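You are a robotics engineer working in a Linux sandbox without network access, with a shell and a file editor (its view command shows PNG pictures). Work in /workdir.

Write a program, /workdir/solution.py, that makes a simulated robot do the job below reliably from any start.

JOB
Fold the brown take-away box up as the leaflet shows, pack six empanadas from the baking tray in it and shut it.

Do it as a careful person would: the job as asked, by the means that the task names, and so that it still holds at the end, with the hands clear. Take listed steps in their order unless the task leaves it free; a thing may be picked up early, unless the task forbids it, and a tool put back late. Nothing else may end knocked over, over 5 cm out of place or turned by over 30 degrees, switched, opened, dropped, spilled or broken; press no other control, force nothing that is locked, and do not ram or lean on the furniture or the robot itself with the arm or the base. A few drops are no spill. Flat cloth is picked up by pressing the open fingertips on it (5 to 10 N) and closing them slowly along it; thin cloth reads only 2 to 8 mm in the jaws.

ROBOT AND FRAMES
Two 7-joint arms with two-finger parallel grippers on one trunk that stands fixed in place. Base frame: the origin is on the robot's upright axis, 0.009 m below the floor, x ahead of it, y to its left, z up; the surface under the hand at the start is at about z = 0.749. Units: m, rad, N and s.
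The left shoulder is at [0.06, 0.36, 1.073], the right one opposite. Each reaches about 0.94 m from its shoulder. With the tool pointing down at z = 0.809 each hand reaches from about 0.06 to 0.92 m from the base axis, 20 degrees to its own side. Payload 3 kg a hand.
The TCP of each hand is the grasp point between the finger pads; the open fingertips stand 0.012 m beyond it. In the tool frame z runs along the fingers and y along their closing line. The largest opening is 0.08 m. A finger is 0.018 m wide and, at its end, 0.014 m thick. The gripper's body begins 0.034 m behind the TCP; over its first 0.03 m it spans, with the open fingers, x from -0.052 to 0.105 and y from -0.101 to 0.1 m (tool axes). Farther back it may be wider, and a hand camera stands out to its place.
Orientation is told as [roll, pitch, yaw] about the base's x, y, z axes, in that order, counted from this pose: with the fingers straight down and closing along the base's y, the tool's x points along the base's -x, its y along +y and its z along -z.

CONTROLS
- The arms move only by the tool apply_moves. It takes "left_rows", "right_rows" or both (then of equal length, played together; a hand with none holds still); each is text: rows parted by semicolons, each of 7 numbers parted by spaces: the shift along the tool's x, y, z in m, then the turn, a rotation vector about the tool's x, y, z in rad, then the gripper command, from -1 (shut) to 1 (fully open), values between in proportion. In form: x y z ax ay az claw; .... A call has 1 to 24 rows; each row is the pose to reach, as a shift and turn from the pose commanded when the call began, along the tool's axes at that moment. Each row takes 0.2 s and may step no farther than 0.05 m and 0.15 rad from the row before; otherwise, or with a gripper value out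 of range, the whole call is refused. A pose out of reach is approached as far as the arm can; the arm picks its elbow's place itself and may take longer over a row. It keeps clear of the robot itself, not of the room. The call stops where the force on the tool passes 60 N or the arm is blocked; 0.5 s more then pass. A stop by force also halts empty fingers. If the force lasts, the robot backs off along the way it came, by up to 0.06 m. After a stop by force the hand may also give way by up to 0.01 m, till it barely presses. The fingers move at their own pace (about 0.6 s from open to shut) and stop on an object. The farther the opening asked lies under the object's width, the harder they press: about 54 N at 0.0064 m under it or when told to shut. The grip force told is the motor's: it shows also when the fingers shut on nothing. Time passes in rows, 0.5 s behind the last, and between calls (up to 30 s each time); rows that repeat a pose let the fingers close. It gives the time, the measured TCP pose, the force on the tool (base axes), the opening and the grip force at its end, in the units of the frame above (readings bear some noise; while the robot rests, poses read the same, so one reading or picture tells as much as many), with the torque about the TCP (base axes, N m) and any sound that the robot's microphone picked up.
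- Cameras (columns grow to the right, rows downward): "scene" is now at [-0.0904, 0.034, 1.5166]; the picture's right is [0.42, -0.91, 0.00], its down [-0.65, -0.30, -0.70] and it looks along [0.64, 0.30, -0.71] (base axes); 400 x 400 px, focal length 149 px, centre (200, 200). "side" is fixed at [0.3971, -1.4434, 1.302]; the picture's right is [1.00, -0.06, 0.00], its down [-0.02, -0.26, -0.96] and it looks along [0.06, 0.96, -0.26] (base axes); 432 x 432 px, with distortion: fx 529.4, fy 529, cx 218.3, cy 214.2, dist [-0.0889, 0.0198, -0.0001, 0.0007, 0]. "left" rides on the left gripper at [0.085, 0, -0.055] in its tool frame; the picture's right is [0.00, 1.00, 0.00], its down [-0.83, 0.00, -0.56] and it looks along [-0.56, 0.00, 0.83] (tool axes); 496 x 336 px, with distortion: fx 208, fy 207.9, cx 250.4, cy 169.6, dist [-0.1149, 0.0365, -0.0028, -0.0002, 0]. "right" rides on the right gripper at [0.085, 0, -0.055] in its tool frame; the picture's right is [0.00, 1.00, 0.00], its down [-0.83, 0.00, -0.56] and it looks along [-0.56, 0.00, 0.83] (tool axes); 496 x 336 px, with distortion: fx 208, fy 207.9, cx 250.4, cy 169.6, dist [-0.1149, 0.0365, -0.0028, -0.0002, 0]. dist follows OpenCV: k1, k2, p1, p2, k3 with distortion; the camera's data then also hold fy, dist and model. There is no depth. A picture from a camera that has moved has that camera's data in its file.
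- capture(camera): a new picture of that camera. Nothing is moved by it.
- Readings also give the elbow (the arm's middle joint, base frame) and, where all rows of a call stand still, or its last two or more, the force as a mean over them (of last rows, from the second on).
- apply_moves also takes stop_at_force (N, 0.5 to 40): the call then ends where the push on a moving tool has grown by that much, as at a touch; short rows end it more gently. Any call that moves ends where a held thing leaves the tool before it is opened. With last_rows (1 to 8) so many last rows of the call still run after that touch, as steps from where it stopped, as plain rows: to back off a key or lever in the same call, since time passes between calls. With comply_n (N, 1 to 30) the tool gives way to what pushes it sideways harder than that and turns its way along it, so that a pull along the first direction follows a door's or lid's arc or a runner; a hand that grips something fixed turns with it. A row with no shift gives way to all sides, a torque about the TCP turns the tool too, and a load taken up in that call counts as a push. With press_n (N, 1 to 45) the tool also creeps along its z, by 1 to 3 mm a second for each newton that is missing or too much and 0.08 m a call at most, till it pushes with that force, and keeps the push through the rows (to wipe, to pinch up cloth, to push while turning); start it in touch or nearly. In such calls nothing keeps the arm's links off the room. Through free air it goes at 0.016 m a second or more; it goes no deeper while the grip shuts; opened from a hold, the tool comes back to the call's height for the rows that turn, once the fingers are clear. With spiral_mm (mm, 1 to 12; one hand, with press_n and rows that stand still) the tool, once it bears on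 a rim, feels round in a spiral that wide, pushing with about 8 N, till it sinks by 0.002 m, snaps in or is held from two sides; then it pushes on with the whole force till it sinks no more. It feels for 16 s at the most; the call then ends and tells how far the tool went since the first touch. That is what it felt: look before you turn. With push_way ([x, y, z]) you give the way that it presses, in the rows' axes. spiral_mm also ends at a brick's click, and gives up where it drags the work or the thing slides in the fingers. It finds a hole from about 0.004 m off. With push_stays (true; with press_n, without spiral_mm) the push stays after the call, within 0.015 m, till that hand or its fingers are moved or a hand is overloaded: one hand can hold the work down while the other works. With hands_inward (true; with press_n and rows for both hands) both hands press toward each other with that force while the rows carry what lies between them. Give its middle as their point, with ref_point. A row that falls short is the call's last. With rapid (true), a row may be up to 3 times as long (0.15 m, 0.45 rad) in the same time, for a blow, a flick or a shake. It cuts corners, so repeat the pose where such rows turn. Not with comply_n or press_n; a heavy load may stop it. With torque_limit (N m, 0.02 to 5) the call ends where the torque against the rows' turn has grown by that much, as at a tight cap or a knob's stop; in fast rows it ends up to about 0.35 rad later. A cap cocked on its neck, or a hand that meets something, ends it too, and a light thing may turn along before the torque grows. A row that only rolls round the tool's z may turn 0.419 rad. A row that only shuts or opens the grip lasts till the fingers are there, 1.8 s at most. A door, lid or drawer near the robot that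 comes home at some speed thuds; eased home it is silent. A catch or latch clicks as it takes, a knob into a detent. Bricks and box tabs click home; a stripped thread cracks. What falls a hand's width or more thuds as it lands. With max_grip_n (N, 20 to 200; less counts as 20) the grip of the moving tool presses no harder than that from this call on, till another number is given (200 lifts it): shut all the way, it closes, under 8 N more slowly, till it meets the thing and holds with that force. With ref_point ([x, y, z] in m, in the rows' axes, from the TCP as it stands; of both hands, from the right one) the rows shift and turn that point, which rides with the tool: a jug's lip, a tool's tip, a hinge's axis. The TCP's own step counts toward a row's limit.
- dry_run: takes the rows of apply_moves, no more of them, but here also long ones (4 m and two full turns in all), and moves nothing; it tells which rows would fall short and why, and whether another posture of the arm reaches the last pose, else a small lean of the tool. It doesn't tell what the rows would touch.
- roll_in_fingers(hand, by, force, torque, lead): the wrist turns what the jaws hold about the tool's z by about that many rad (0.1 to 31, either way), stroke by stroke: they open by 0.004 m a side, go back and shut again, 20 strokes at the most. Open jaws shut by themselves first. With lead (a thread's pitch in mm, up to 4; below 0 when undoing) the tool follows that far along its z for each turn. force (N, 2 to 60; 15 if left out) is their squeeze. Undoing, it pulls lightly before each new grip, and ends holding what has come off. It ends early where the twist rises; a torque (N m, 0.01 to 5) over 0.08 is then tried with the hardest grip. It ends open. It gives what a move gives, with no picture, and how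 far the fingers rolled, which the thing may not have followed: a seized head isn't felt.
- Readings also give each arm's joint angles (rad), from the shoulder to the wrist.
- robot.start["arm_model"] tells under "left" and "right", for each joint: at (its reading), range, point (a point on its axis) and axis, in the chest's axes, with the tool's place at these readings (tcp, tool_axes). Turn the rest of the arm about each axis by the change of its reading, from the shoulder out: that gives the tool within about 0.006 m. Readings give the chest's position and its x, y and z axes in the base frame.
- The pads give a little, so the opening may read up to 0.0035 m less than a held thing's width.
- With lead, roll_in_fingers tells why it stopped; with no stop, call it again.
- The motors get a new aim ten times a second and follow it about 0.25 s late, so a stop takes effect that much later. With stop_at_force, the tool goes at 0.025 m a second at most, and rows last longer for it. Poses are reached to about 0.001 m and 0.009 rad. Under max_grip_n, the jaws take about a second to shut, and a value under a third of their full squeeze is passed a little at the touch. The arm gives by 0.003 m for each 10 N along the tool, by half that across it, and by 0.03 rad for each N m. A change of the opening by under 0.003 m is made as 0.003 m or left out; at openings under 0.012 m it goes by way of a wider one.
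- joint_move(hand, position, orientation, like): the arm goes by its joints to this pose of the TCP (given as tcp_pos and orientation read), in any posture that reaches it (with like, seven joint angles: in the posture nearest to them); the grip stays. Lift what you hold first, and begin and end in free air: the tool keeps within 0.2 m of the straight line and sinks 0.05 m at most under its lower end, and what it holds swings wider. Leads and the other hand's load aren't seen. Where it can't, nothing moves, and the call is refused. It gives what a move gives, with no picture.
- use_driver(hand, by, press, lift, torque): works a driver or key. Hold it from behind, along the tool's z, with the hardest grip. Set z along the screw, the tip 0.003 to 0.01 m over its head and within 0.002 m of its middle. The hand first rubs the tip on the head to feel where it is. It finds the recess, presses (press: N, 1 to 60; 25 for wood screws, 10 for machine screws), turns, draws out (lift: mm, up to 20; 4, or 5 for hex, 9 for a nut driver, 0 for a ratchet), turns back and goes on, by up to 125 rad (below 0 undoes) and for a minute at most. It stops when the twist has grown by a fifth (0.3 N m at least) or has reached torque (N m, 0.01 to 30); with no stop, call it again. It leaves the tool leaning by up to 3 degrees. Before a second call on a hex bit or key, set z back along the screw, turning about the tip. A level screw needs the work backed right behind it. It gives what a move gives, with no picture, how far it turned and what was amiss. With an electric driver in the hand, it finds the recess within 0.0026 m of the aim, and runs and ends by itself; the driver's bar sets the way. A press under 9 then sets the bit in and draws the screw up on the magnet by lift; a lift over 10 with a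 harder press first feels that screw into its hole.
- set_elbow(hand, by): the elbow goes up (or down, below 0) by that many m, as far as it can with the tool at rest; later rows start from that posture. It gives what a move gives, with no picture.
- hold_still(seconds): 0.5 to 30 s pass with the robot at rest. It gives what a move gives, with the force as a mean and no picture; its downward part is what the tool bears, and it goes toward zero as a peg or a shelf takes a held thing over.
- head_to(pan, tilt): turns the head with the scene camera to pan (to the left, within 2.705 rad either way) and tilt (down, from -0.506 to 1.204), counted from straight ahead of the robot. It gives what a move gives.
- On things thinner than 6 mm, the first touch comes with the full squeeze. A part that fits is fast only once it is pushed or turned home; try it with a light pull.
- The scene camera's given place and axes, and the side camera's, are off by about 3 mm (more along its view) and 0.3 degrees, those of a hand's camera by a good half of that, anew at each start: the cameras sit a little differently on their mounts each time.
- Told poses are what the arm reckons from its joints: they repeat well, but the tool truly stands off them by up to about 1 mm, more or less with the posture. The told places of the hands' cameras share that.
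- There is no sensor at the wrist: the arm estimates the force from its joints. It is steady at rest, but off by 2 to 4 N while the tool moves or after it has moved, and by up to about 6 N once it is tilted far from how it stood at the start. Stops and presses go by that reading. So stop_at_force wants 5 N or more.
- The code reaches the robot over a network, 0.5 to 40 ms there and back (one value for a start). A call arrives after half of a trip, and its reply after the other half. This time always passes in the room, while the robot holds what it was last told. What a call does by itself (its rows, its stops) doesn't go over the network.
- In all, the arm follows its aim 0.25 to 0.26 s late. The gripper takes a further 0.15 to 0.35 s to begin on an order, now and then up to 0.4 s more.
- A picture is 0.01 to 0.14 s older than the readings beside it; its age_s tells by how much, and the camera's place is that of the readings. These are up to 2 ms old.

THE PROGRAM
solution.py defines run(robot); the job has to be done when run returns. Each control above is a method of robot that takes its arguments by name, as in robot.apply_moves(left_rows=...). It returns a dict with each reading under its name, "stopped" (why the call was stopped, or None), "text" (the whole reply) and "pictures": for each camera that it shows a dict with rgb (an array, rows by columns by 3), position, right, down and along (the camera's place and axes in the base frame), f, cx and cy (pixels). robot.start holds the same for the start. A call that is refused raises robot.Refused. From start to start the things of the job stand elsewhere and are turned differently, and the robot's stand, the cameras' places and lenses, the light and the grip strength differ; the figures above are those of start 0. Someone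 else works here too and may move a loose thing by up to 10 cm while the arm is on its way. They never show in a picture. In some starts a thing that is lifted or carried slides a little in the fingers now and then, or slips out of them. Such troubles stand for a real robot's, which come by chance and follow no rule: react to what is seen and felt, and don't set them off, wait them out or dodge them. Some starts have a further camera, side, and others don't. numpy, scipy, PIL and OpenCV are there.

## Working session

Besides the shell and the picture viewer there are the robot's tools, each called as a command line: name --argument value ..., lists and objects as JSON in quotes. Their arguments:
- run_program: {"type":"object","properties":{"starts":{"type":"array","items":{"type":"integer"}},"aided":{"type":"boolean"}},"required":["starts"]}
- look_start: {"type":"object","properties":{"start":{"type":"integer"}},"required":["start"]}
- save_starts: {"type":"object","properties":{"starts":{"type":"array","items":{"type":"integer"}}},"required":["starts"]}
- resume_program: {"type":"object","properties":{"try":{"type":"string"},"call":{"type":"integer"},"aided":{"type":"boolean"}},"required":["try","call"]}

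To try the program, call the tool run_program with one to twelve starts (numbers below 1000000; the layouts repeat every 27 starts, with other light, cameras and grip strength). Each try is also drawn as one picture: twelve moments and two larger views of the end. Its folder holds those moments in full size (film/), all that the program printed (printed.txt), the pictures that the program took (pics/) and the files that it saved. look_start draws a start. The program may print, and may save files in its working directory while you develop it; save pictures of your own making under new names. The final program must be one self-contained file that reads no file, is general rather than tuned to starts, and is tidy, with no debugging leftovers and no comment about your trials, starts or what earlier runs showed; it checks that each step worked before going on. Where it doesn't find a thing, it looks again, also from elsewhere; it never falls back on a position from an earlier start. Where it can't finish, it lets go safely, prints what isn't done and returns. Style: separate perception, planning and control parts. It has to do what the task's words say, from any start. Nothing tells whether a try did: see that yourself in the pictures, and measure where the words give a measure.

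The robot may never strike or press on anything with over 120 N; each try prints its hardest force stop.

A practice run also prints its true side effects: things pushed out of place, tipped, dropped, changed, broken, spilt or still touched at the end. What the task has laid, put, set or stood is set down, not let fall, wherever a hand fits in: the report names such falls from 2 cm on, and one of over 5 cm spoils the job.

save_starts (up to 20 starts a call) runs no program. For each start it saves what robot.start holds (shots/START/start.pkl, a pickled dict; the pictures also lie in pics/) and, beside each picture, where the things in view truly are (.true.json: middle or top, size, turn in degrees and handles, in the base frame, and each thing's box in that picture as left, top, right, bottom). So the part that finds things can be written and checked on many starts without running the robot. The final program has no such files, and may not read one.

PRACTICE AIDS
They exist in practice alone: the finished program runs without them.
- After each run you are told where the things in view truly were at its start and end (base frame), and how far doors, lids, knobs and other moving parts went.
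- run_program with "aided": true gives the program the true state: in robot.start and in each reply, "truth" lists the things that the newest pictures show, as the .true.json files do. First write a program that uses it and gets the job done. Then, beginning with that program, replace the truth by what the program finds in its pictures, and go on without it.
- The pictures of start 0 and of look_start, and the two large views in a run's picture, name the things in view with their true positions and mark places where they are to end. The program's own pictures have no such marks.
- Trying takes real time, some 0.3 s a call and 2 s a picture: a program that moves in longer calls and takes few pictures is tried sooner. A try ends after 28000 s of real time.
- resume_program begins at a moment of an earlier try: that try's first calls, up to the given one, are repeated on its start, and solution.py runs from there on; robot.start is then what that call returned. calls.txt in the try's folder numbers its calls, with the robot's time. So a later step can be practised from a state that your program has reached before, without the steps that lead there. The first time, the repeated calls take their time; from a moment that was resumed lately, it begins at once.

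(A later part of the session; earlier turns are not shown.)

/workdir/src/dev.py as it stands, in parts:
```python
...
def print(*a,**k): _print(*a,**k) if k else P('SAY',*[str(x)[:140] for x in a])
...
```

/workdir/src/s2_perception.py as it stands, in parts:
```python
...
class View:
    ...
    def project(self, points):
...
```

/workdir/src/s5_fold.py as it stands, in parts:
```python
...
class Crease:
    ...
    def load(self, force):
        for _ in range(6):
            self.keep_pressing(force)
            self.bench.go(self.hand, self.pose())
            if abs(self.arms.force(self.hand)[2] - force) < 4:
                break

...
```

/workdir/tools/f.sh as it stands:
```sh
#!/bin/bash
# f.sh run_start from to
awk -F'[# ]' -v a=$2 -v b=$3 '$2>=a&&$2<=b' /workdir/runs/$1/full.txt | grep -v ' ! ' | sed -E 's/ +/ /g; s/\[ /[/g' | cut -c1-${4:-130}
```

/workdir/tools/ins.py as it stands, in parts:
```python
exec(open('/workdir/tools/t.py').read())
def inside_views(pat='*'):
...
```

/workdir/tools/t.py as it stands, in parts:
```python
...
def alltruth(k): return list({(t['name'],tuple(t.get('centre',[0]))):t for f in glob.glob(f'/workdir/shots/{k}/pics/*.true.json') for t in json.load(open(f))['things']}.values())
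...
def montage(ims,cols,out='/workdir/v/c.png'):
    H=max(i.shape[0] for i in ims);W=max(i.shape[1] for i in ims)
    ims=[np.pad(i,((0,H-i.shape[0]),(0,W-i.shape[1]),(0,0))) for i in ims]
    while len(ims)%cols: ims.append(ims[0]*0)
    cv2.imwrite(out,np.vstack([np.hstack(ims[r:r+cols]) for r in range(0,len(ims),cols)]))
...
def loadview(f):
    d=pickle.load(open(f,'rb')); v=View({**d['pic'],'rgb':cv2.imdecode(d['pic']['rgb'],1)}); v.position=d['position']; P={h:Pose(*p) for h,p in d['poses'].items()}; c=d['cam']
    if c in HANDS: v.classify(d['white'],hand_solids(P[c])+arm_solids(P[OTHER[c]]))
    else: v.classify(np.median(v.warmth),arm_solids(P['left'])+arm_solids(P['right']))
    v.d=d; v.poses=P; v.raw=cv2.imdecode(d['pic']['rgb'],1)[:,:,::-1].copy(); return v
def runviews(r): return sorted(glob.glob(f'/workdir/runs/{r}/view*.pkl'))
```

```bash
cd /workdir && sed -n '/^class Room/,/^def find_pastries/p' src/s2_perception.py | head -120; python - <<'E'
import json,glob
names={}
for k in list(range(0,27)):
    for f in glob.glob(f'/workdir/shots/{k}/pics/*.true.json'):
        for t in json.load(open(f))['things']:
            if not t['name'].startswith('brown take-away box') and t['name']!='empanada': names.setdefault(t['name'],{})[k]=t
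for n,v in names.items(): print(n,len(v),list(v.values())[0].get('size'))
E
```

```text
class Room:
    """The table's top and what stands on it, as seen from above."""

    def __init__(self, views, box):
        self.grid = grid = Grid(box.origin, 0.9, 0.005)
        weights = [grid.gather(view, view.seen) / np.linalg.norm(grid.points - view.position, axis=2) ** 4
                   for view in views]

        def share(images):
            return sum(w * grid.gather(view, image) for w, view, image in zip(weights, views, images)) / (
                sum(weights) + 1e-9)

        bare = ndimage.binary_opening(share([view.table for view in views]) > 0.4)
        rows, columns = np.nonzero(sum(large_parts(bare, 0.03 / grid.cell ** 2), np.zeros(bare.shape)))
        if not len(rows):
            raise Trouble('the table is not seen')
        middle, size, angle = cv2.minAreaRect(grid.points[rows, columns, :2].astype(np.float32))
        self.middle, self.half, self.axes = vec(*middle), vec(*size) / 2, about_z(angle)[:2, :2]
        covered = bare.astype(np.uint8)
        for points, _ in rims(box).values():
            fill(covered, grid.cells(points))
        things = ndimage.binary_opening((covered == 0) & (self.on_table(grid.points) > 0.03), np.ones((7, 7)))
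        pastry = share([view.warmth > PASTRY_WARMTH for view in views]) > 0.5
        parts = large_parts(things, 0.005 / grid.cell ** 2)
        trays = [part for part in parts if pastry[part].mean() > 0.1 and part.sum() * grid.cell ** 2 < 0.12]
        if not trays:
            raise Trouble('the baking tray is not seen')
        tray = max(trays, key=lambda part: pastry[part].sum())
        self.tray = grid.points[tray].mean(0)
        self.tray_distance = signed_distance(tray, grid.cell)
        self.tall_distance = signed_distance((sum(parts) > 0) & ~tray, grid.cell)

    @property
    def to_wall(self):
        lengthwise = self.axes[:, np.argmax(self.half)]
        return vec(*lengthwise, 0) * np.sign((self.tray[:2] - self.middle) @ lengthwise)

    def on_table(self, points):
        """How far points lie inside the table's edges."""
        return (self.half - np.abs((points[..., :2] - self.middle) @ self.axes)).min(-1)

    def from_wall(self, points):
        """How far points are from the wall in which the table ends beyond the tray."""
        return self.half.max() - (points[..., :2] - self.middle) @ self.to_wall[:2]

    def off_wall(self, point, gap):
        """The nearest point that keeps a gap to that wall."""
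        return point - self.to_wall * max(0.0, gap - self.from_wall(point))

    def from_tray(self, points):
        return sample(self.tray_distance, self.grid.cells(points), 1.0)

    def from_tall(self, points):
        """How far points are from the leaflet and any other thing of unknown height."""
        return sample(self.tall_distance, self.grid.cells(points), 1.0)


class Eyes:
    """Takes pictures and keeps each camera's white and mounting."""

    def __init__(self, robot, arms):
        self.robot, self.arms = robot, arms
        self.whites = {hand: [] for hand in HANDS}
        self.mounts = {hand: [] for hand in HANDS}

    def view(self, camera):
        view = View(self.robot.capture(camera=camera)['pictures'][camera])
        poses = {hand: self.arms.pose(hand) for hand in HANDS}
        if camera not in HANDS:
            view.classify(np.median(view.warmth), arm_solids(poses['left']) + arm_solids(poses['right']))
            return view
        pose = poses[camera]
        if pose.width > OPEN - 0.004 or not self.whites[camera]:
            self.whites[camera] += [view.near(view.warmth, finger_shaft(pose, s), 5) for s in (-1, 1)]
            error = mount_error(view, pose)
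            self.mounts[camera] += [] if error is None else [error]
        if self.mounts[camera]:
            view.position += pose.axes @ np.median(self.mounts[camera], 0)
        view.classify(np.median(self.whites[camera][:4]), hand_solids(pose) + arm_solids(poses[OTHER[camera]]))
        return view


POSE_SPREADS = {'x': 0.02, 'y': 0.02, 'yaw': 5.0}
AGREED = 0.7    # share of the outline that a good fit explains


def find_blank(views, level):
    """The flat blank's rough place anywhere in front of the robot."""
    return search_box(Box({'x': 0.55, 'y': 0.0, 'z': level, 'yaw': 0.0}), views, 0.7, range(-180, 180, 4))


def search_creases(box, views, unsure):
    """Tries the angles of the creases that may have moved; it gives the box that covers the card best."""
    def score(option):
        return likeness(option, views) - 2 * sum(abs(option[name] - box[name]) for name in unsure)

    angles = [np.arange(low, high + 1, 5.0 * len(unsure) - 2) for low, high in unsure.values()]
    return max((box.changed(dict(zip(unsure, option))) for option in product(*angles)), key=score)


def track_box(box, views, unsure):
    """Finds the box again near where it was; unsure gives the range of each crease that may have moved."""
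    spreads = {**POSE_SPREADS, **{name: 3.0 for name in PANELS if box[name]}, **dict.fromkeys(unsure, 8.0)}
    best = (box, 0.0)
    for half in (0.0, 0.15):
        guess = search_box(best[0], views, half, range(-36, 37, 4)) if half else search_creases(box, views, unsure)
        guess, _ = fit_box(guess, views, POSE_SPREADS)
        best = max(best, fit_box(search_creases(guess, views, unsure), views, spreads), key=lambda result: result[1])
        if best[1] > AGREED + 0.1:
            break
    box, agreement = best
    if unsure:      # a camera that is a little off must not pass for a raised flap
        levelled, _ = fit_box(box, views, {**spreads, 'z': 0.004})
        box = box.changed({name: levelled[name] for name in unsure})
    return box, agreement


Pastry = namedtuple('Pastry', 'middle yaw length width')
PASTRY_RIM = 0.0115     # height over the table at which an empanada is widest

baking tray 19 [0.185, 0.344, 0.009]
box leaflet 3 [0.42, 0.193, 0.265]
```

```bash
cd /workdir && ls runs/076_start12/film; tools/l.sh 6 | sed -n '/076_start12/,/^---/p' | cut -c1-700 | head -30
```

```text
00_0s.png
01_66s.png
02_152s.png
03_237s.png
04_458s.png
05_698s.png
06_963s.png
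07_1323s.png
08_1810s.png
09_2116s.png
10_2472s.png
11_2872s.png
--- 076_start12
1.0000 d[-1 0 0] y-0  |#8side,-1 0 12 33 82 |#145side,1 slid [ 0.47 -0.32] -9  1 9 34 81 |#290ears,1 slid [ 0.49 -0.25] 0  |#324ears,-1 |#350 slid [ 0.46 -0.32] -8  1 4 4 17 34 slid [ 0.45 -0.32] -9  35 72 |#560front
#561 ! close_front_wall 1343 left hand out of reach, approached as far as the arm can: row 11 (row 11: the arm would meet the other arm; short by 0.021 m and 0.14 rad)
#561 SAY Trying again to lock the front wall: a hand fell short of its aim fro:-16(0)~~ CLICK#612 92 |#616wing,-1 1 10 34 59 |#744wing,1
#746 look 0.98 d[-4 -6  0] y0
#752 look 0.97 d[-2 -5  0] y-0 slid [ 0.45 -0.32] -9  -1 -0 11 41 59 |#902flap 0 -3 1 13 44 88 |#1072pack in0
#1093 pick False r0.67 W44.2 w43.6 g2.1 z10.0 in0+ in1+ in2 in2+ in3
#1197 pick False r0.82 W43.4 w42.4 g0.0 z12.5 in3
#1212 pick False r0.82 W43.0 w43.2 g3.0 z9.3 in3+ in4
#1252 ! pick 1446 right hand out of reach, approached as far as the arm can: row 9 (row 9: the arm is stretched; short by 0.003 m and 0.0 rad)
#1252 TROUBLE in pick a hand fell short of its aim in4
#1291 pick False r0.89 W44.4 w38.0 g0.5 z10.5 in4
#1305 ! pick 1446 right hand out of reach, approached as far as the arm can: row 16 (row 16: the arm is stretched; short by 0.003 m and 0.0 rad)
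#1305 TROUBLE in pick a hand fell short of its aim in4
#1319 ! pick 1445 right hand out of reach, approached as far as the arm can: row 3 (row 3: the arm is stretched; short by 0.015 m and 0.0 rad)
#1319 TROUBLE in pick a hand fell short of its aim in4
#1374 pick False r0.91 W43.8 w34.5 g0.0 z9.2 in4
#1387 ! pick 1446 right hand out of reach, approached as far as the arm can: row 7 (row 7: the arm is stretched; short by 0.003 m and 0.0 rad)
#1387 TROUBLE in pick a hand fell short of its aim in4
#1399 pick False r0.93 W43.6 w80.0 g0.1 z73.3 in4
#1414 ! pick 1446 right hand out of reach, approached as far as the arm can: row 7 (row 7: the arm is stretched; short by 0.003 m and 0.0 rad)
#1414 TROUBLE in pick a hand fell short of its aim in4
#1424 ! look_closely 1420 right hand out of reach, approached as far as the arm can: row 2 (row 2: the arm is stretched; short by 0.004 m and 0.035 rad)
#1424 TROUBLE in pick a hand fell short of its aim in4
#1438 ! pick 1446 right hand out of reach, approached as far as the arm can: row 8 (row 8: the arm is stretched; short by 0.003 m and 0.0 rad)
#1438 TROUBLE in pick a hand fell short of its aim in4
#1450 pick False r0.93 W43.4 w80.0 g0.0 z72.6
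#1451 SAY Trying again to pack the empanadas: only 4 empanadas are in the box in4
#1472 ! pick 1446 right hand out of reach, approached as far as the arm can: row 8 (row 8: the arm is stretched; short by 0.003 m and 0.0 rad)
#1472 TROUBLE in pick a hand fell short of its aim in4
```

View /workdir/runs/076_start12/film.png

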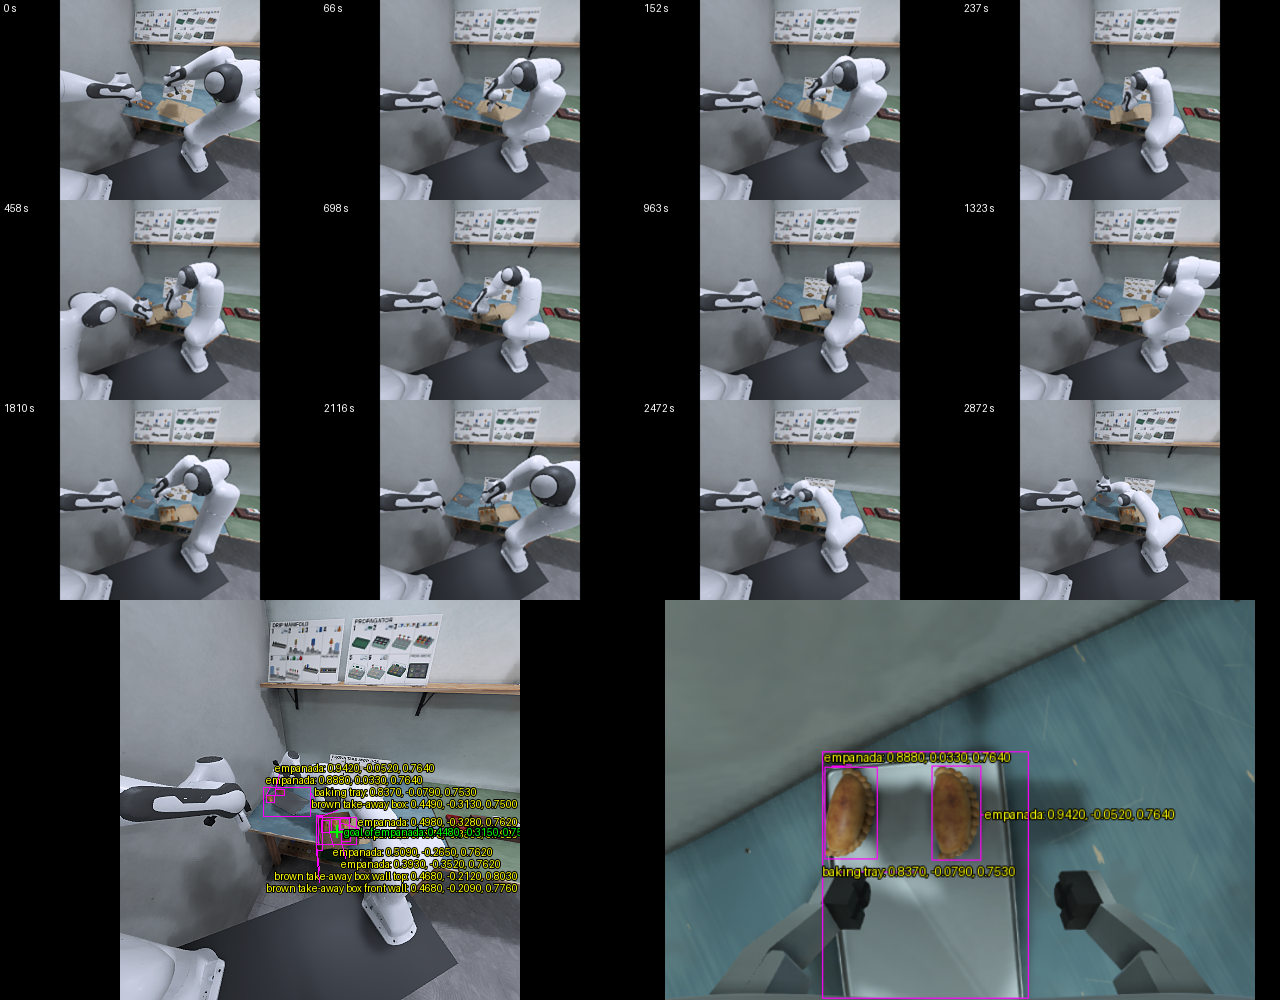

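```bash
cd /workdir && python - <<'E'
import pickle,glob,numpy as np
last={}
for f in sorted(glob.glob('runs/076_start12/view*.pkl')):
    d=pickle.load(open(f,'rb'))
    for t in d['truth']:
        n=t['name']
        if n.startswith('brown') or n=='empanada': continue
        v=(*np.round(t['centre'],3),t.get('yaw'))
        if last.get(n)!=v: print(f[-8:-4],n,*v,t.get('size') if n not in last else ''); last[n]=v
for k in ('1073','1077'):
  for f in sorted(glob.glob('runs/076_start12/view10[78]*.pkl'))[:4]:
    d=pickle.load(open(f,'rb')); print(f[-8:-4],[(np.round(t['centre'][:2],3).tolist(),t['yaw']) for t in d['truth'] if t['name']=='empanada'])
  break
E
grep -rl 'order sheet' shots/*/pics/*.json runs/07*/ 2>/dev/null | head
```

```text
0756 box leaflet 0.769 -0.604 0.881 -123.0 [0.42, 0.193, 0.265]
1078 baking tray 0.79 -0.057 0.753 -49.0 [0.18, 0.313, 0.009]
1099 baking tray 0.802 -0.049 0.753 -51.0 
1161 baking tray 0.803 -0.049 0.753 -50.0 
1203 baking tray 0.802 -0.049 0.753 -50.0 
1298 baking tray 0.827 -0.081 0.753 -52.0 
1313 baking tray 0.828 -0.081 0.753 -52.0 
1381 baking tray 0.837 -0.079 0.753 -54.0 
1070 [([0.817, -0.088], -137.0), ([0.839, 0.041], -136.0), ([0.763, -0.026], -144.0), ([0.677, -0.092], -135.0), ([0.893, -0.022], -141.0), ([0.741, -0.154], -142.0)]
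1072 [([0.817, -0.088], -137.0), ([0.839, 0.041], -136.0), ([0.763, -0.026], -144.0), ([0.677, -0.092], -135.0), ([0.893, -0.022], -141.0), ([0.741, -0.154], -142.0)]
1075 [([0.817, -0.088], -137.0), ([0.839, 0.041], -136.0), ([0.763, -0.026], -144.0), ([0.677, -0.092], -135.0), ([0.893, -0.022], -141.0), ([0.741, -0.154], -142.0)]
1076 [([0.817, -0.088], -137.0), ([0.839, 0.041], -136.0), ([0.763, -0.026], -144.0), ([0.677, -0.092], -135.0), ([0.893, -0.022], -141.0), ([0.741, -0.154], -142.0)]
```

```bash
cd /workdir && python - <<'E'
exec(open('tools/t.py').read())
fs=runviews('076_start12')
ims=[]
for n in (3,7,8,903,1070):
    f=min(fs,key=lambda f:abs(int(f[-8:-4])-n)); v=loadview(f); im=v.raw[:,:,::-1].copy(); cv2.putText(im,f[-8:-4]+v.d['cam'],(5,15),0,.5,(0,0,255),1); ims.append(im[:336])
v=loadview(fs[-1]); ims.append(v.raw[:,:,::-1].copy())
montage(ims,3)
E
```

```text
(no output)
```

View /workdir/v/c.png

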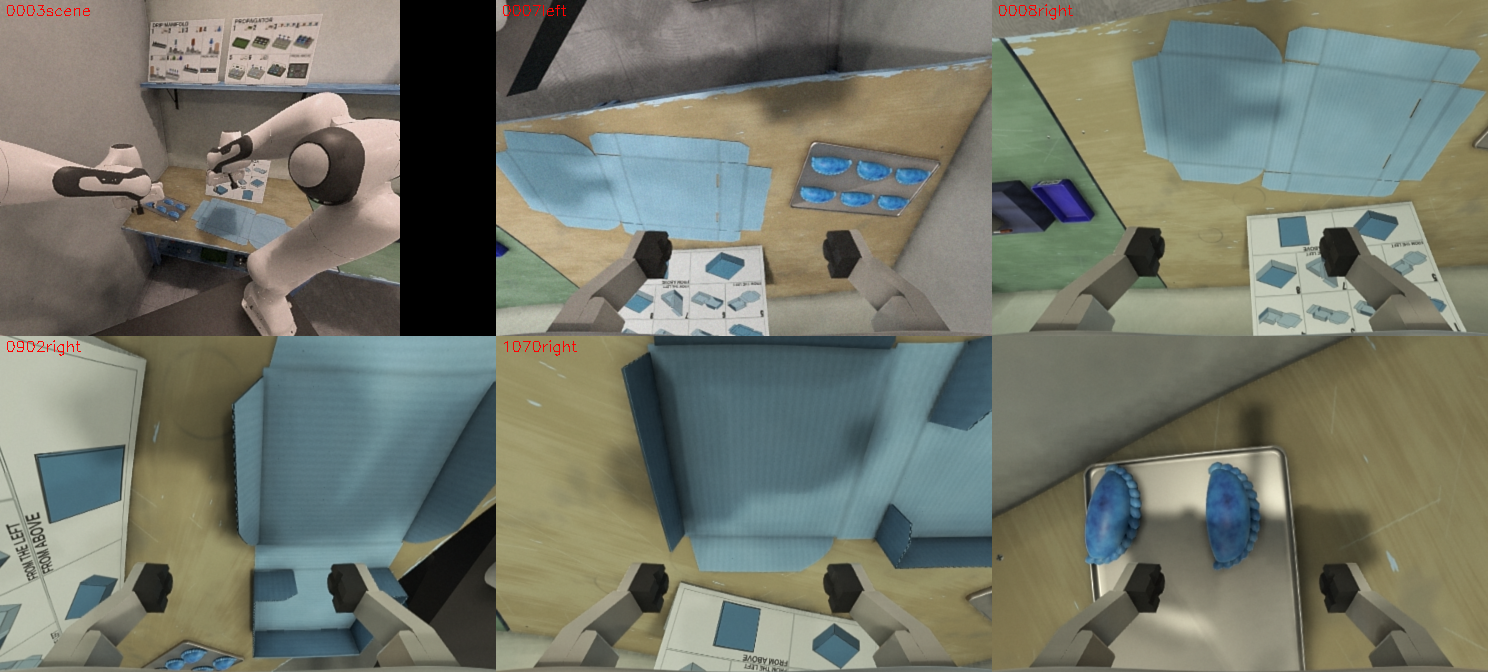

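```bash
cd /workdir && cat > tools/top.py <<'E'
exec(open('/workdir/tools/t.py').read())
def top(f,c=(0.6,-0.3),h=0.45,cell=0.004):
    v=loadview(f); n=int(2*h/cell); z=(v.d['box'] or {'z':.749})['z']
    X,Y=np.meshgrid(c[0]+h-np.arange(n)*cell,c[1]+h-np.arange(n)*cell,indexing='ij')
    P=np.stack([X,Y,X*0+z],-1).reshape(-1,3); uv=np.nan_to_num(v.project(P),nan=-9).reshape(n,n,2).astype(np.float32)
    im=cv2.remap(np.ascontiguousarray(v.raw),uv[...,0],uv[...,1],1)
    im[::25,:]//=2; im[:,::25]//=2
    cv2.putText(im,f[-8:-4]+v.d['cam'][0],(5,15),0,.5,(0,0,255),1); return im
E
python - <<'E'
exec(open('/workdir/tools/top.py').read())
fs=runviews('076_start12')
montage([top(min(fs,key=lambda f:abs(int(f[-8:-4])-n))) for n in (7,8,160,200,288,362,570,571,756,900,1070,1078)],6)
E
```

```text
(no output)
```

View /workdir/v/c.png

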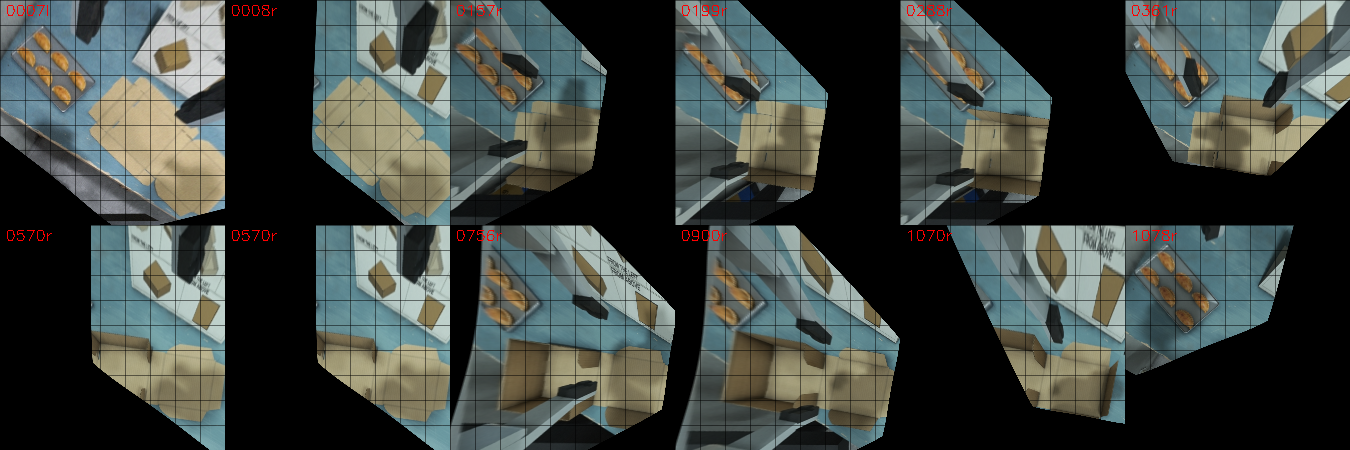

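```bash
cd /workdir && python - <<'E'
exec(open('/workdir/tools/top.py').read())
fs=runviews('076_start12')
import re
ns=[int(l.split()[0][1:])+1 for l in open('runs/076_start12/full.txt') if 'find_next' in l]
print(ns)
montage([top(min(fs,key=lambda f:abs(int(f[-8:-4])-n-.4)),c=(.75,-.3),h=.4) for n in ns[::3][:12]],6)
E
tools/f.sh 076_start12 1076 1100 150 | grep -v jog | cut -c1-140; tools/f.sh 076_start12 1186 1215 150 | grep -v jog| cut -c1-140
```

```text
[1078, 1099, 1126, 1161, 1185, 1203, 1218, 1245, 1260, 1298, 1313, 1327, 1381, 1395, 1407, 1422, 1431, 1446, 1465, 1480, 1493, 1504, 1518, 1530, 1545, 1557, 1571, 1583, 1597, 1609, 1622, 1634, 1647, 1658, 1672, 1684, 1707, 1723, 1737, 1748, 1761, 1773, 1788, 1798, 1813]
#1076 in T: 
#1077 find_next:1402 r[180 242 240] t0.1 F[-1 -1 -2] w80.0/80.0 g0 J 0.2 0.4 0.2 1.7 -0.1 1.0 0.1 e0.68
#1079 look_clos:1420 r[185 257 87] t-0.3 F[1 -1 0] w80.0/80.0 g0 J 0.2 0.7 0.2 1.7 -0.2 0.8 -0.2 e0.63
#1081 pick:1444 r[182 257 87] t-0.1 F[0 1 0] w52.0/51.5 g0 J 0.2 0.7 0.2 1.7 -0.2 0.8 -0.2 e0.63
#1082 pick:1445 r[183 257 44] t-0.1 F[0 2 0] w52.0/51.5 g0 J 0.2 0.8 0.2 1.7 -0.2 0.7 -0.2 e0.62
#1083 pick:1446 r[183 257 21] t0.2 F[1 0 0] w51.9/51.5 g0 J 0.2 0.8 0.2 1.7 -0.2 0.7 -0.2 e0.62
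#1084 pick:1453 r[181 256 21] t0.0 F[0 1 -1] w52.0/51.5 g0 J 0.2 0.8 0.2 1.7 -0.2 0.7 -0.2 e0.61
#1093 pick:1457 r[261 297 22] t0.1 F[0 2 -2] w43.6/43.7 g2 J 0.3 1.1 0.2 1.1 -0.2 0.9 -0.3 e0.58
#1093 pick False r0.67 W44.2 w43.6 g2.1 z10.0
#1094 let_go:1010 r[261 298 149] t-0.2 F[0 1 -1] w52.5/52.6 g0 J 0.3 0.9 0.2 1.2 -0.2 1.1 -0.3 e0.60
#1095 seen_insi:1382 r[-4 -2 189] t0.4 F[-1 1 2] w80.0/80.0 g0 J 0.1 -0.3 0.1 2.7 0.0 0.7 0.3 e0.83
#1096 look 0.94 d[-1 -1 0] y-0
#1097 in T: 
#1098 find_next:1402 r[179 244 239] t-0.3 F[0 0 -1] w80.0/80.0 g0 J 0.2 0.4 0.2 1.7 -0.1 1.0 0.1 e0.68
#1100 look_clos:1420 r[264 219 87] t0.1 F[1 0 0] w80.0/80.0 g0 J 0.2 0.8 0.2 1.5 -0.2 0.9 -0.2 e0.63
#1186 look_clos:1420 r[275 375 86] t-0.1 F[2 -1 -2] w80.0/80.0 g0 J 0.4 1.1 0.1 1.1 0.1 0.8 -0.6 e0.57
#1188 pick:1444 r[276 376 86] t-0.1 F[-1 0 1] w51.0/50.7 g0 J 0.4 1.1 0.1 1.1 0.1 0.8 -0.7 e0.57
#1189 pick:1445 r[276 376 44] t-0.1 F[0 0 1] w51.0/50.7 g0 J 0.4 1.2 0.1 1.0 0.1 0.7 -0.7 e0.57
#1190 pick:1446 r[276 376 21] t-0.0 F[0 -1 1] w51.0/50.7 g0 J 0.4 1.2 0.1 1.0 0.1 0.7 -0.7 e0.57
#1191 pick:1453 r[275 375 23] t-0.1 F[0 -1 0] w51.0/50.7 g0 J 0.4 1.2 0.1 1.0 0.1 0.7 -0.7 e0.57
#1197 pick:1457 r[277 307 25] t-0.1 F[-1 0 1] w42.4/43.3 g0 J 0.3 1.0 0.2 1.3 0.1 0.6 -0.8 e0.59
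#1197 pick False r0.82 W43.4 w42.4 g0.0 z12.5
#1198 let_go:1010 r[277 307 150] t-0.1 F[0 1 1] w51.3/51.4 g0 J 0.2 0.8 0.2 1.4 0.1 0.7 -0.7 e0.62
#1199 seen_insi:1382 r[-4 0 189] t-0.1 F[-1 1 0] w80.0/80.0 g0 J 0.2 -0.3 -0.1 2.7 -0.0 0.7 0.3 e0.84
#1200 look 0.93 d[-2 1 0] y-0
#1201 in (47,-4 y0) (47,-68 y-1) (46,58 y0) T: (49,-5,13 y-178) (50,-68,13 y-178) (48,59,13 y-178)
#1202 find_next:1402 r[176 245 241] t0.1 F[1 -1 -1] w80.0/80.0 g0 J 0.3 0.4 0.1 1.7 -0.0 1.0 0.0 e0.67
#1204 look_clos:1420 r[283 371 86] t-0.1 F[0 0 1] w80.0/80.0 g0 J 0.2 1.1 0.3 1.1 0.0 0.8 -0.9 e0.59
#1206 pick:1444 r[278 366 87] t-0.1 F[0 0 1] w50.1/50.3 g0 J 0.3 1.1 0.2 1.1 -0.0 0.8 -0.8 e0.58
#1207 pick:1445 r[278 367 44] t-0.1 F[0 0 0] w50.1/50.3 g0 J 0.3 1.2 0.2 1.0 -0.0 0.8 -0.9 e0.58
#1208 pick:1446 r[278 367 18] t0.0 F[-1 -1 1] w50.1/50.3 g0 J 0.3 1.2 0.2 1.0 -0.0 0.8 -0.9 e0.58
#1209 pick:1453 r[278 367 20] t0.0 F[-1 0 0] w50.1/50.3 g0 J 0.3 1.2 0.2 1.0 -0.0 0.8 -0.9 e0.58
#1212 pick:1457 r[277 308 21] t-0.1 F[0 0 0] w43.2/42.9 g3 J 0.2 1.1 0.3 1.2 -0.0 0.7 -0.9 e0.60
#1212 pick False r0.82 W43.0 w43.2 g3.0 z9.3
#1213 let_go:1010 r[277 307 149] t0.0 F[0 1 0] w52.3/52.2 g0 J 0.1 0.8 0.3 1.3 0.0 0.8 -0.9 e0.63
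#1214 seen_insi:1382 r[-5 0 190] t-0.1 F[-1 1 -1] w80.0/80.0 g0 J 0.1 -0.3 0.0 2.7 0.0 0.6 0.3 e0.83
#1215 look 0.97 d[-1 0 0] y-0
```

View /workdir/v/c.png

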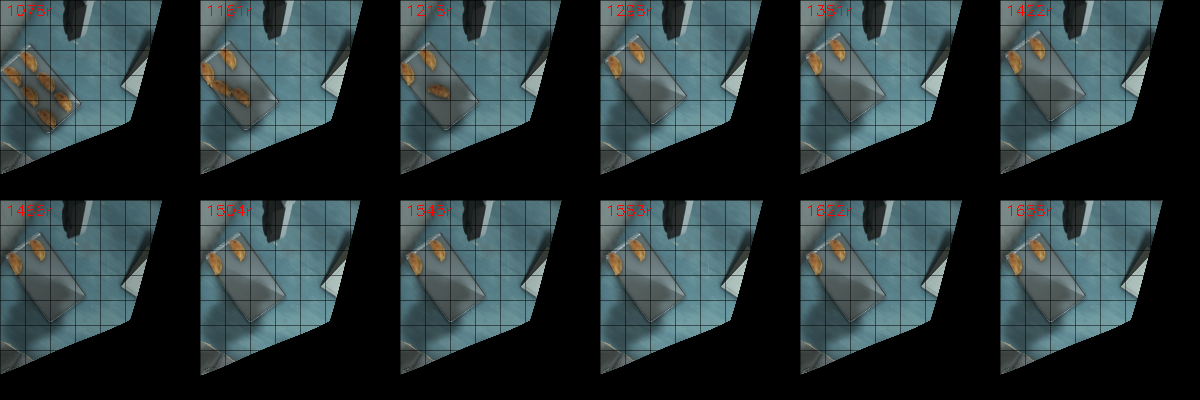

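```bash
cd /workdir && tools/f.sh 076_start12 1244 1294 150 | awk '!/jog/ || NR%6==0' | cut -c1-130; python - <<'E'
import pickle,glob,numpy as np
for f in sorted(glob.glob('runs/076_start12/view*.pkl')):
    n=int(f[-8:-4])
    if 1240<n<1301 or n<9:
        d=pickle.load(open(f,'rb')); print(n,[(t['name'][:3],*np.round(t['centre'][:2],3).tolist(),t['yaw']) for t in d['truth'] if t['name'] in('empanada','baking tray')][:7])
E
python - <<'E'
exec(open('/workdir/tools/t.py').read())
o=[]
for k in range(27):
    fs=glob.glob(f'/workdir/shots/{k}/start.pkl') or glob.glob(f'/workdir/shots/{k+27}/start.pkl'); kk=int(fs[0].split('/')[-2])
    E=np.array([t['centre'][:2] for t in alltruth(kk) if t['name']=='empanada'])
    L,R=[np.linalg.norm(E-(0.06,s*.36),axis=1) for s in (1,-1)] if len(E) else (np.zeros(1),)*2
    o.append('%d:n%d L%.2f-%.2f R%.2f'%(k,len(E),L.min(),L.max(),R.max()))
print('; '.join(o))
E
```

```text
#1244 find_next:1402 r[177 242 241] t-0.1 F[0 1 0] w79.6/80.0 g0 J 0.4 0.4 -0.1 1.7 0.0 1.0 -0.0 e0.66
#1246 look_clos:1420 r[351 334 96] t-4.1 F[1 -1 0] w79.6/80.0 g0 J 0.1 1.2 0.4 1.1 -0.6 0.4 -2.9 e0.61
#1247 look_clos:1420 r[365 341 84] t-0.2 F[3 -2 0] w79.6/80.0 g0 J 0.0 1.3 0.6 1.0 -0.6 0.4 -3.2 e0.62
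#1248 untwist:851 r[365 342 84] t-0.2 F[2 -2 0] w79.6/0.0 g0 J 0.1 1.3 0.5 1.0 -0.4 0.4 -3.3 e0.61
#1250 pick:1444 r[367 339 85] t0.2 F[0 1 0] w50.4/50.2 g0 J 0.1 1.3 0.5 1.0 -0.4 0.4 -3.4 e0.61
#1251 pick:1445 r[375 358 42] t0.1 F[1 1 0] w50.4/50.2 g0 J 0.2 1.5 0.5 0.6 -0.4 0.5 -3.4 e0.59
#1252 pick:1446 r[374 356 28] t0.1 F[1 1 0] w50.4/50.2 g0 J 0.3 1.5 0.3 0.5 -0.1 0.5 -3.6 e0.58
#1252 TROUBLE in pick a hand fell short of its aim
#1253 let_go:1010 r[374 357 148] t0.1 F[1 1 -1] w59.5/59.4 g0 J 0.2 1.2 0.3 0.9 -0.1 0.5 -3.5 e0.59
#1254 seen_insi:1382 r[83 83 181] t-0.1 F[-1 1 1] w79.6/80.0 g0 J 0.8 0.1 -0.5 2.4 0.1 0.7 -0.6 e0.75
#1255 seen_insi:1382 r[-5 0 190] t0.1 F[-2 1 0] w79.6/80.0 g0 J 0.6 -0.3 -0.6 2.7 -0.2 0.7 0.5 e0.87
#1256 untwist:851 r[-4 0 191] t0.2 F[-2 1 0] w79.6/0.0 g0 J 0.3 -0.3 -0.2 2.7 -0.1 0.7 0.4 e0.84
#1257 look 0.96 d[-1 0 0] y-0
#1258 in (48,-68 y-2) (47,58 y0) (48,-5 y0) (-50,-49 y-1) T: (50,-6,13 y-178) (51,-69,13 y-178) (49,58,13 y-178) (-49,-49,13 y-179
#1259 find_next:1402 r[177 243 240] t-0.2 F[-1 0 0] w79.6/80.0 g0 J 0.4 0.4 -0.0 1.7 0.0 1.0 -0.0 e0.67
#1261 look_clos:1420 r[273 368 92] t-2.0 F[2 -1 0] w79.6/80.0 g0 J 0.3 1.0 0.2 1.4 -0.8 0.3 -2.3 e0.60
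#1262 look_clos:1420 r[277 374 86] t-0.1 F[3 -1 2] w79.6/80.0 g0 J 0.2 1.0 0.2 1.4 -0.9 0.2 -2.4 e0.60
#1264 pick:1444 r[276 374 84] t0.1 F[1 0 -1] w51.5/51.7 g0 J 0.3 1.0 0.2 1.4 -0.9 0.2 -2.4 e0.59
#1265 pick:1445 r[298 432 41] t0.1 F[-1 1 0] w51.5/51.7 g0 J 0.3 1.3 0.3 0.9 -0.8 0.4 -2.5 e0.56
#1266 pick:1446 r[298 432 19] t0.1 F[-1 -1 -1] w51.5/51.7 g0 J 0.3 1.4 0.3 0.8 -0.8 0.4 -2.5 e0.56
#1267 pick:1453 r[296 432 21] t0.1 F[-1 0 -1] w51.5/51.7 g0 J 0.3 1.4 0.3 0.8 -0.8 0.4 -2.5 e0.56
#1270 jog:1469 r[296 432 21] t0.1 F[-1 0 -1] w48.5/48.6 g0 J 0.3 1.4 0.3 0.8 -0.8 0.4 -2.5 e0.56
#1276 jog:1469 r[296 432 21] t0.1 F[-1 0 -1] w46.5/46.6 g0 J 0.3 1.4 0.3 0.9 -0.8 0.4 -2.5 e0.56
#1282 jog:1469 r[296 432 21] t0.1 F[-1 0 -1] w44.9/44.9 g0 J 0.3 1.4 0.3 0.9 -0.8 0.4 -2.5 e0.56
#1288 jog:1469 r[296 432 21] t0.0 F[0 0 -2] w43.8/43.7 g0 J 0.3 1.4 0.3 0.9 -0.8 0.4 -2.5 e0.56
#1291 pick:1457 r[270 346 23] t-0.1 F[1 0 -1] w38.0/38.7 g0 J 0.3 1.1 0.1 1.4 -0.9 0.1 -2.3 e0.59
#1291 pick False r0.89 W44.4 w38.0 g0.5 z10.5
#1292 let_go:1010 r[269 346 149] t0.0 F[1 0 0] w46.8/47.0 g0 J 0.2 0.8 0.3 1.6 -0.9 0.2 -2.4 e0.63
#1293 seen_insi:1382 r[43 62 183] t0.1 F[-3 0 -2] w79.8/80.0 g0 J 0.1 -0.1 0.1 2.5 0.0 0.7 -0.3 e0.78
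#1294 seen_insi:1382 r[-6 0 190] t0.3 F[-2 1 -1] w79.8/80.0 g0 J 0.0 -0.3 0.1 2.7 0.1 0.7 0.3 e0.82
1 [('emp', 0.8, -0.093, -136.0), ('emp', 0.819, 0.036, -135.0), ('emp', 0.744, -0.032, -143.0), ('emp', 0.67, -0.1, -134.0), ('emp', 0.874, -0.025, -140.0), ('emp', 0.725, -0.161, -141.0)]
2 [('emp', 0.8, -0.093, -136.0), ('emp', 0.819, 0.036, -135.0), ('emp', 0.744, -0.032, -143.0), ('emp', 0.67, -0.1, -134.0), ('emp', 0.874, -0.025, -140.0), ('emp', 0.725, -0.161, -141.0)]
3 [('emp', 0.8, -0.093, -136.0), ('emp', 0.819, 0.036, -135.0), ('emp', 0.744, -0.032, -143.0), ('emp', 0.67, -0.1, -134.0), ('emp', 0.874, -0.025, -140.0), ('emp', 0.725, -0.161, -141.0)]
7 [('emp', 0.8, -0.093, -136.0), ('emp', 0.819, 0.036, -135.0), ('emp', 0.744, -0.032, -143.0), ('emp', 0.67, -0.1, -134.0), ('emp', 0.874, -0.025, -140.0), ('emp', 0.725, -0.161, -141.0)]
8 [('emp', 0.8, -0.093, -136.0), ('emp', 0.819, 0.036, -135.0), ('emp', 0.744, -0.032, -143.0), ('emp', 0.67, -0.1, -134.0), ('emp', 0.874, -0.025, -140.0), ('emp', 0.725, -0.161, -141.0)]
1242 [('emp', 0.498, -0.328, 171.0), ('emp', 0.487, -0.39, 171.0), ('emp', 0.509, -0.265, 171.0), ('emp', 0.393, -0.352, 170.0), ('emp', 0.906, -0.016, -142.0), ('emp', 0.849, 0.064, -159.0)]
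1243 [('emp', 0.498, -0.328, 171.0), ('emp', 0.487, -0.39, 171.0), ('emp', 0.509, -0.265, 171.0), ('emp', 0.393, -0.352, 170.0), ('emp', 0.906, -0.016, -142.0), ('emp', 0.849, 0.064, -159.0)]
1245 [('emp', 0.498, -0.328, 171.0), ('emp', 0.487, -0.39, 171.0), ('emp', 0.509, -0.265, 171.0), ('emp', 0.393, -0.352, 170.0), ('emp', 0.906, -0.016, -142.0), ('emp', 0.849, 0.064, -159.0), ('bak', 0.802, -0.049, -50.0)]
1249 [('emp', 0.498, -0.328, 171.0), ('emp', 0.487, -0.39, 171.0), ('emp', 0.509, -0.265, 171.0), ('emp', 0.393, -0.352, 170.0), ('emp', 0.906, -0.016, -142.0), ('emp', 0.849, 0.064, -159.0), ('bak', 0.802, -0.049, -50.0)]
1257 [('emp', 0.498, -0.328, 171.0), ('emp', 0.487, -0.39, 171.0), ('emp', 0.509, -0.265, 171.0), ('emp', 0.393, -0.352, 170.0), ('emp', 0.906, -0.016, -142.0), ('emp', 0.849, 0.064, -159.0)]
1258 [('emp', 0.498, -0.328, 171.0), ('emp', 0.487, -0.39, 171.0), ('emp', 0.509, -0.265, 171.0), ('emp', 0.393, -0.352, 170.0), ('emp', 0.906, -0.016, -142.0), ('emp', 0.849, 0.064, -159.0)]
1260 [('emp', 0.498, -0.328, 171.0), ('emp', 0.487, -0.39, 171.0), ('emp', 0.509, -0.265, 171.0), ('emp', 0.393, -0.352, 170.0), ('emp', 0.906, -0.016, -142.0), ('emp', 0.849, 0.064, -159.0), ('bak', 0.802, -0.049, -50.0)]
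1263 [('emp', 0.498, -0.328, 171.0), ('emp', 0.487, -0.39, 171.0), ('emp', 0.509, -0.265, 171.0), ('emp', 0.393, -0.352, 170.0), ('emp', 0.906, -0.016, -142.0), ('emp', 0.849, 0.064, -159.0), ('bak', 0.802, -0.049, -50.0)]
1295 [('emp', 0.498, -0.328, 171.0), ('emp', 0.487, -0.39, 171.0), ('emp', 0.509, -0.265, 171.0), ('emp', 0.393, -0.352, 170.0), ('emp', 0.874, 0.033, -160.0), ('emp', 0.931, -0.049, -143.0)]
1296 [('emp', 0.498, -0.328, 171.0), ('emp', 0.487, -0.39, 171.0), ('emp', 0.509, -0.265, 171.0), ('emp', 0.393, -0.352, 170.0), ('emp', 0.874, 0.033, -160.0), ('emp', 0.931, -0.049, -143.0)]
1298 [('emp', 0.498, -0.328, 171.0), ('emp', 0.487, -0.39, 171.0), ('emp', 0.509, -0.265, 171.0), ('emp', 0.393, -0.352, 170.0), ('emp', 0.874, 0.033, -160.0), ('emp', 0.931, -0.049, -143.0), ('bak', 0.827, -0.081, -52.0)]
0:n6 L0.36-0.60 R1.17; 1:n6 L0.44-0.66 R1.05; 2:n6 L0.47-0.67 R1.07; 3:n6 L0.43-0.67 R1.00; 4:n6 L0.44-0.67 R0.87; 5:n6 L0.44-0.66 R1.14; 6:n6 L0.57-0.81 R1.06; 7:n6 L0.61-0.84 R1.13; 8:n6 L0.41-0.64 R1.09; 9:n6 L0.59-0.68 R1.15; 10:n6 L0.30-0.54 R1.07; 11:n6 L0.54-0.76 R1.06; 12:n6 L0.76-0.90 R0.88; 13:n6 L0.51-0.69 R1.03; 14:n6 L0.51-0.73 R0.98; 15:n6 L0.50-0.74 R1.14; 16:n6 L0.50-0.67 R1.00; 17:n6 L0.39-0.62 R1.08; 18:n6 L0.47-0.68 R1.12; 19:n6 L0.60-0.81 R0.99; 20:n6 L0.46-0.68 R1.03; 21:n6 L0.45-0.68 R1.17; 22:n6 L0.41-0.55 R1.16; 23:n6 L0.42-0.66 R1.09; 24:n6 L0.52-0.74 R1.11; 25:n6 L0.41-0.61 R1.11; 26:n6 L0.35-0.57 R1.13
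```

```bash
cd /workdir && cat > tools/moved.py <<'E'
import pickle,glob,numpy as np,sys
for r in sorted(glob.glob('/workdir/runs/%s*'%sys.argv[1])):
    E=[]; o=[]
    stop=[int(l.split()[0][1:]) for l in open(r+'/log.txt') if '== pack' in l] or [9999]
    for f in sorted(glob.glob(r+'/view*.pkl')):
        n=int(f[-8:-4])
        if n>stop[0]+6: break
        m=[]
        for t in pickle.load(open(f,'rb'))['truth']:
            if t['name']!='empanada': continue
            c=np.array(t['centre'][:2]); d=[np.linalg.norm(c-e) for e in E]
            if not d or min(d)>0.05: E.append(c); continue
            k=int(np.argmin(d))
            if d[k]>0.0025: m.append(d[k]); E[k]=c
        if m: o.append('%d:%dx%.0f'%(n,len(m),max(m)*1e3))
    print(r.split('/')[-1],*o)
E
python tools/moved.py '07[56]'
```

```text
075_start0
075_start12
075_start17
075_start5
076_start12 298:6x13 323:1x11 359:6x10
076_start13
076_start19
076_start26
076_start3
076_start7
```

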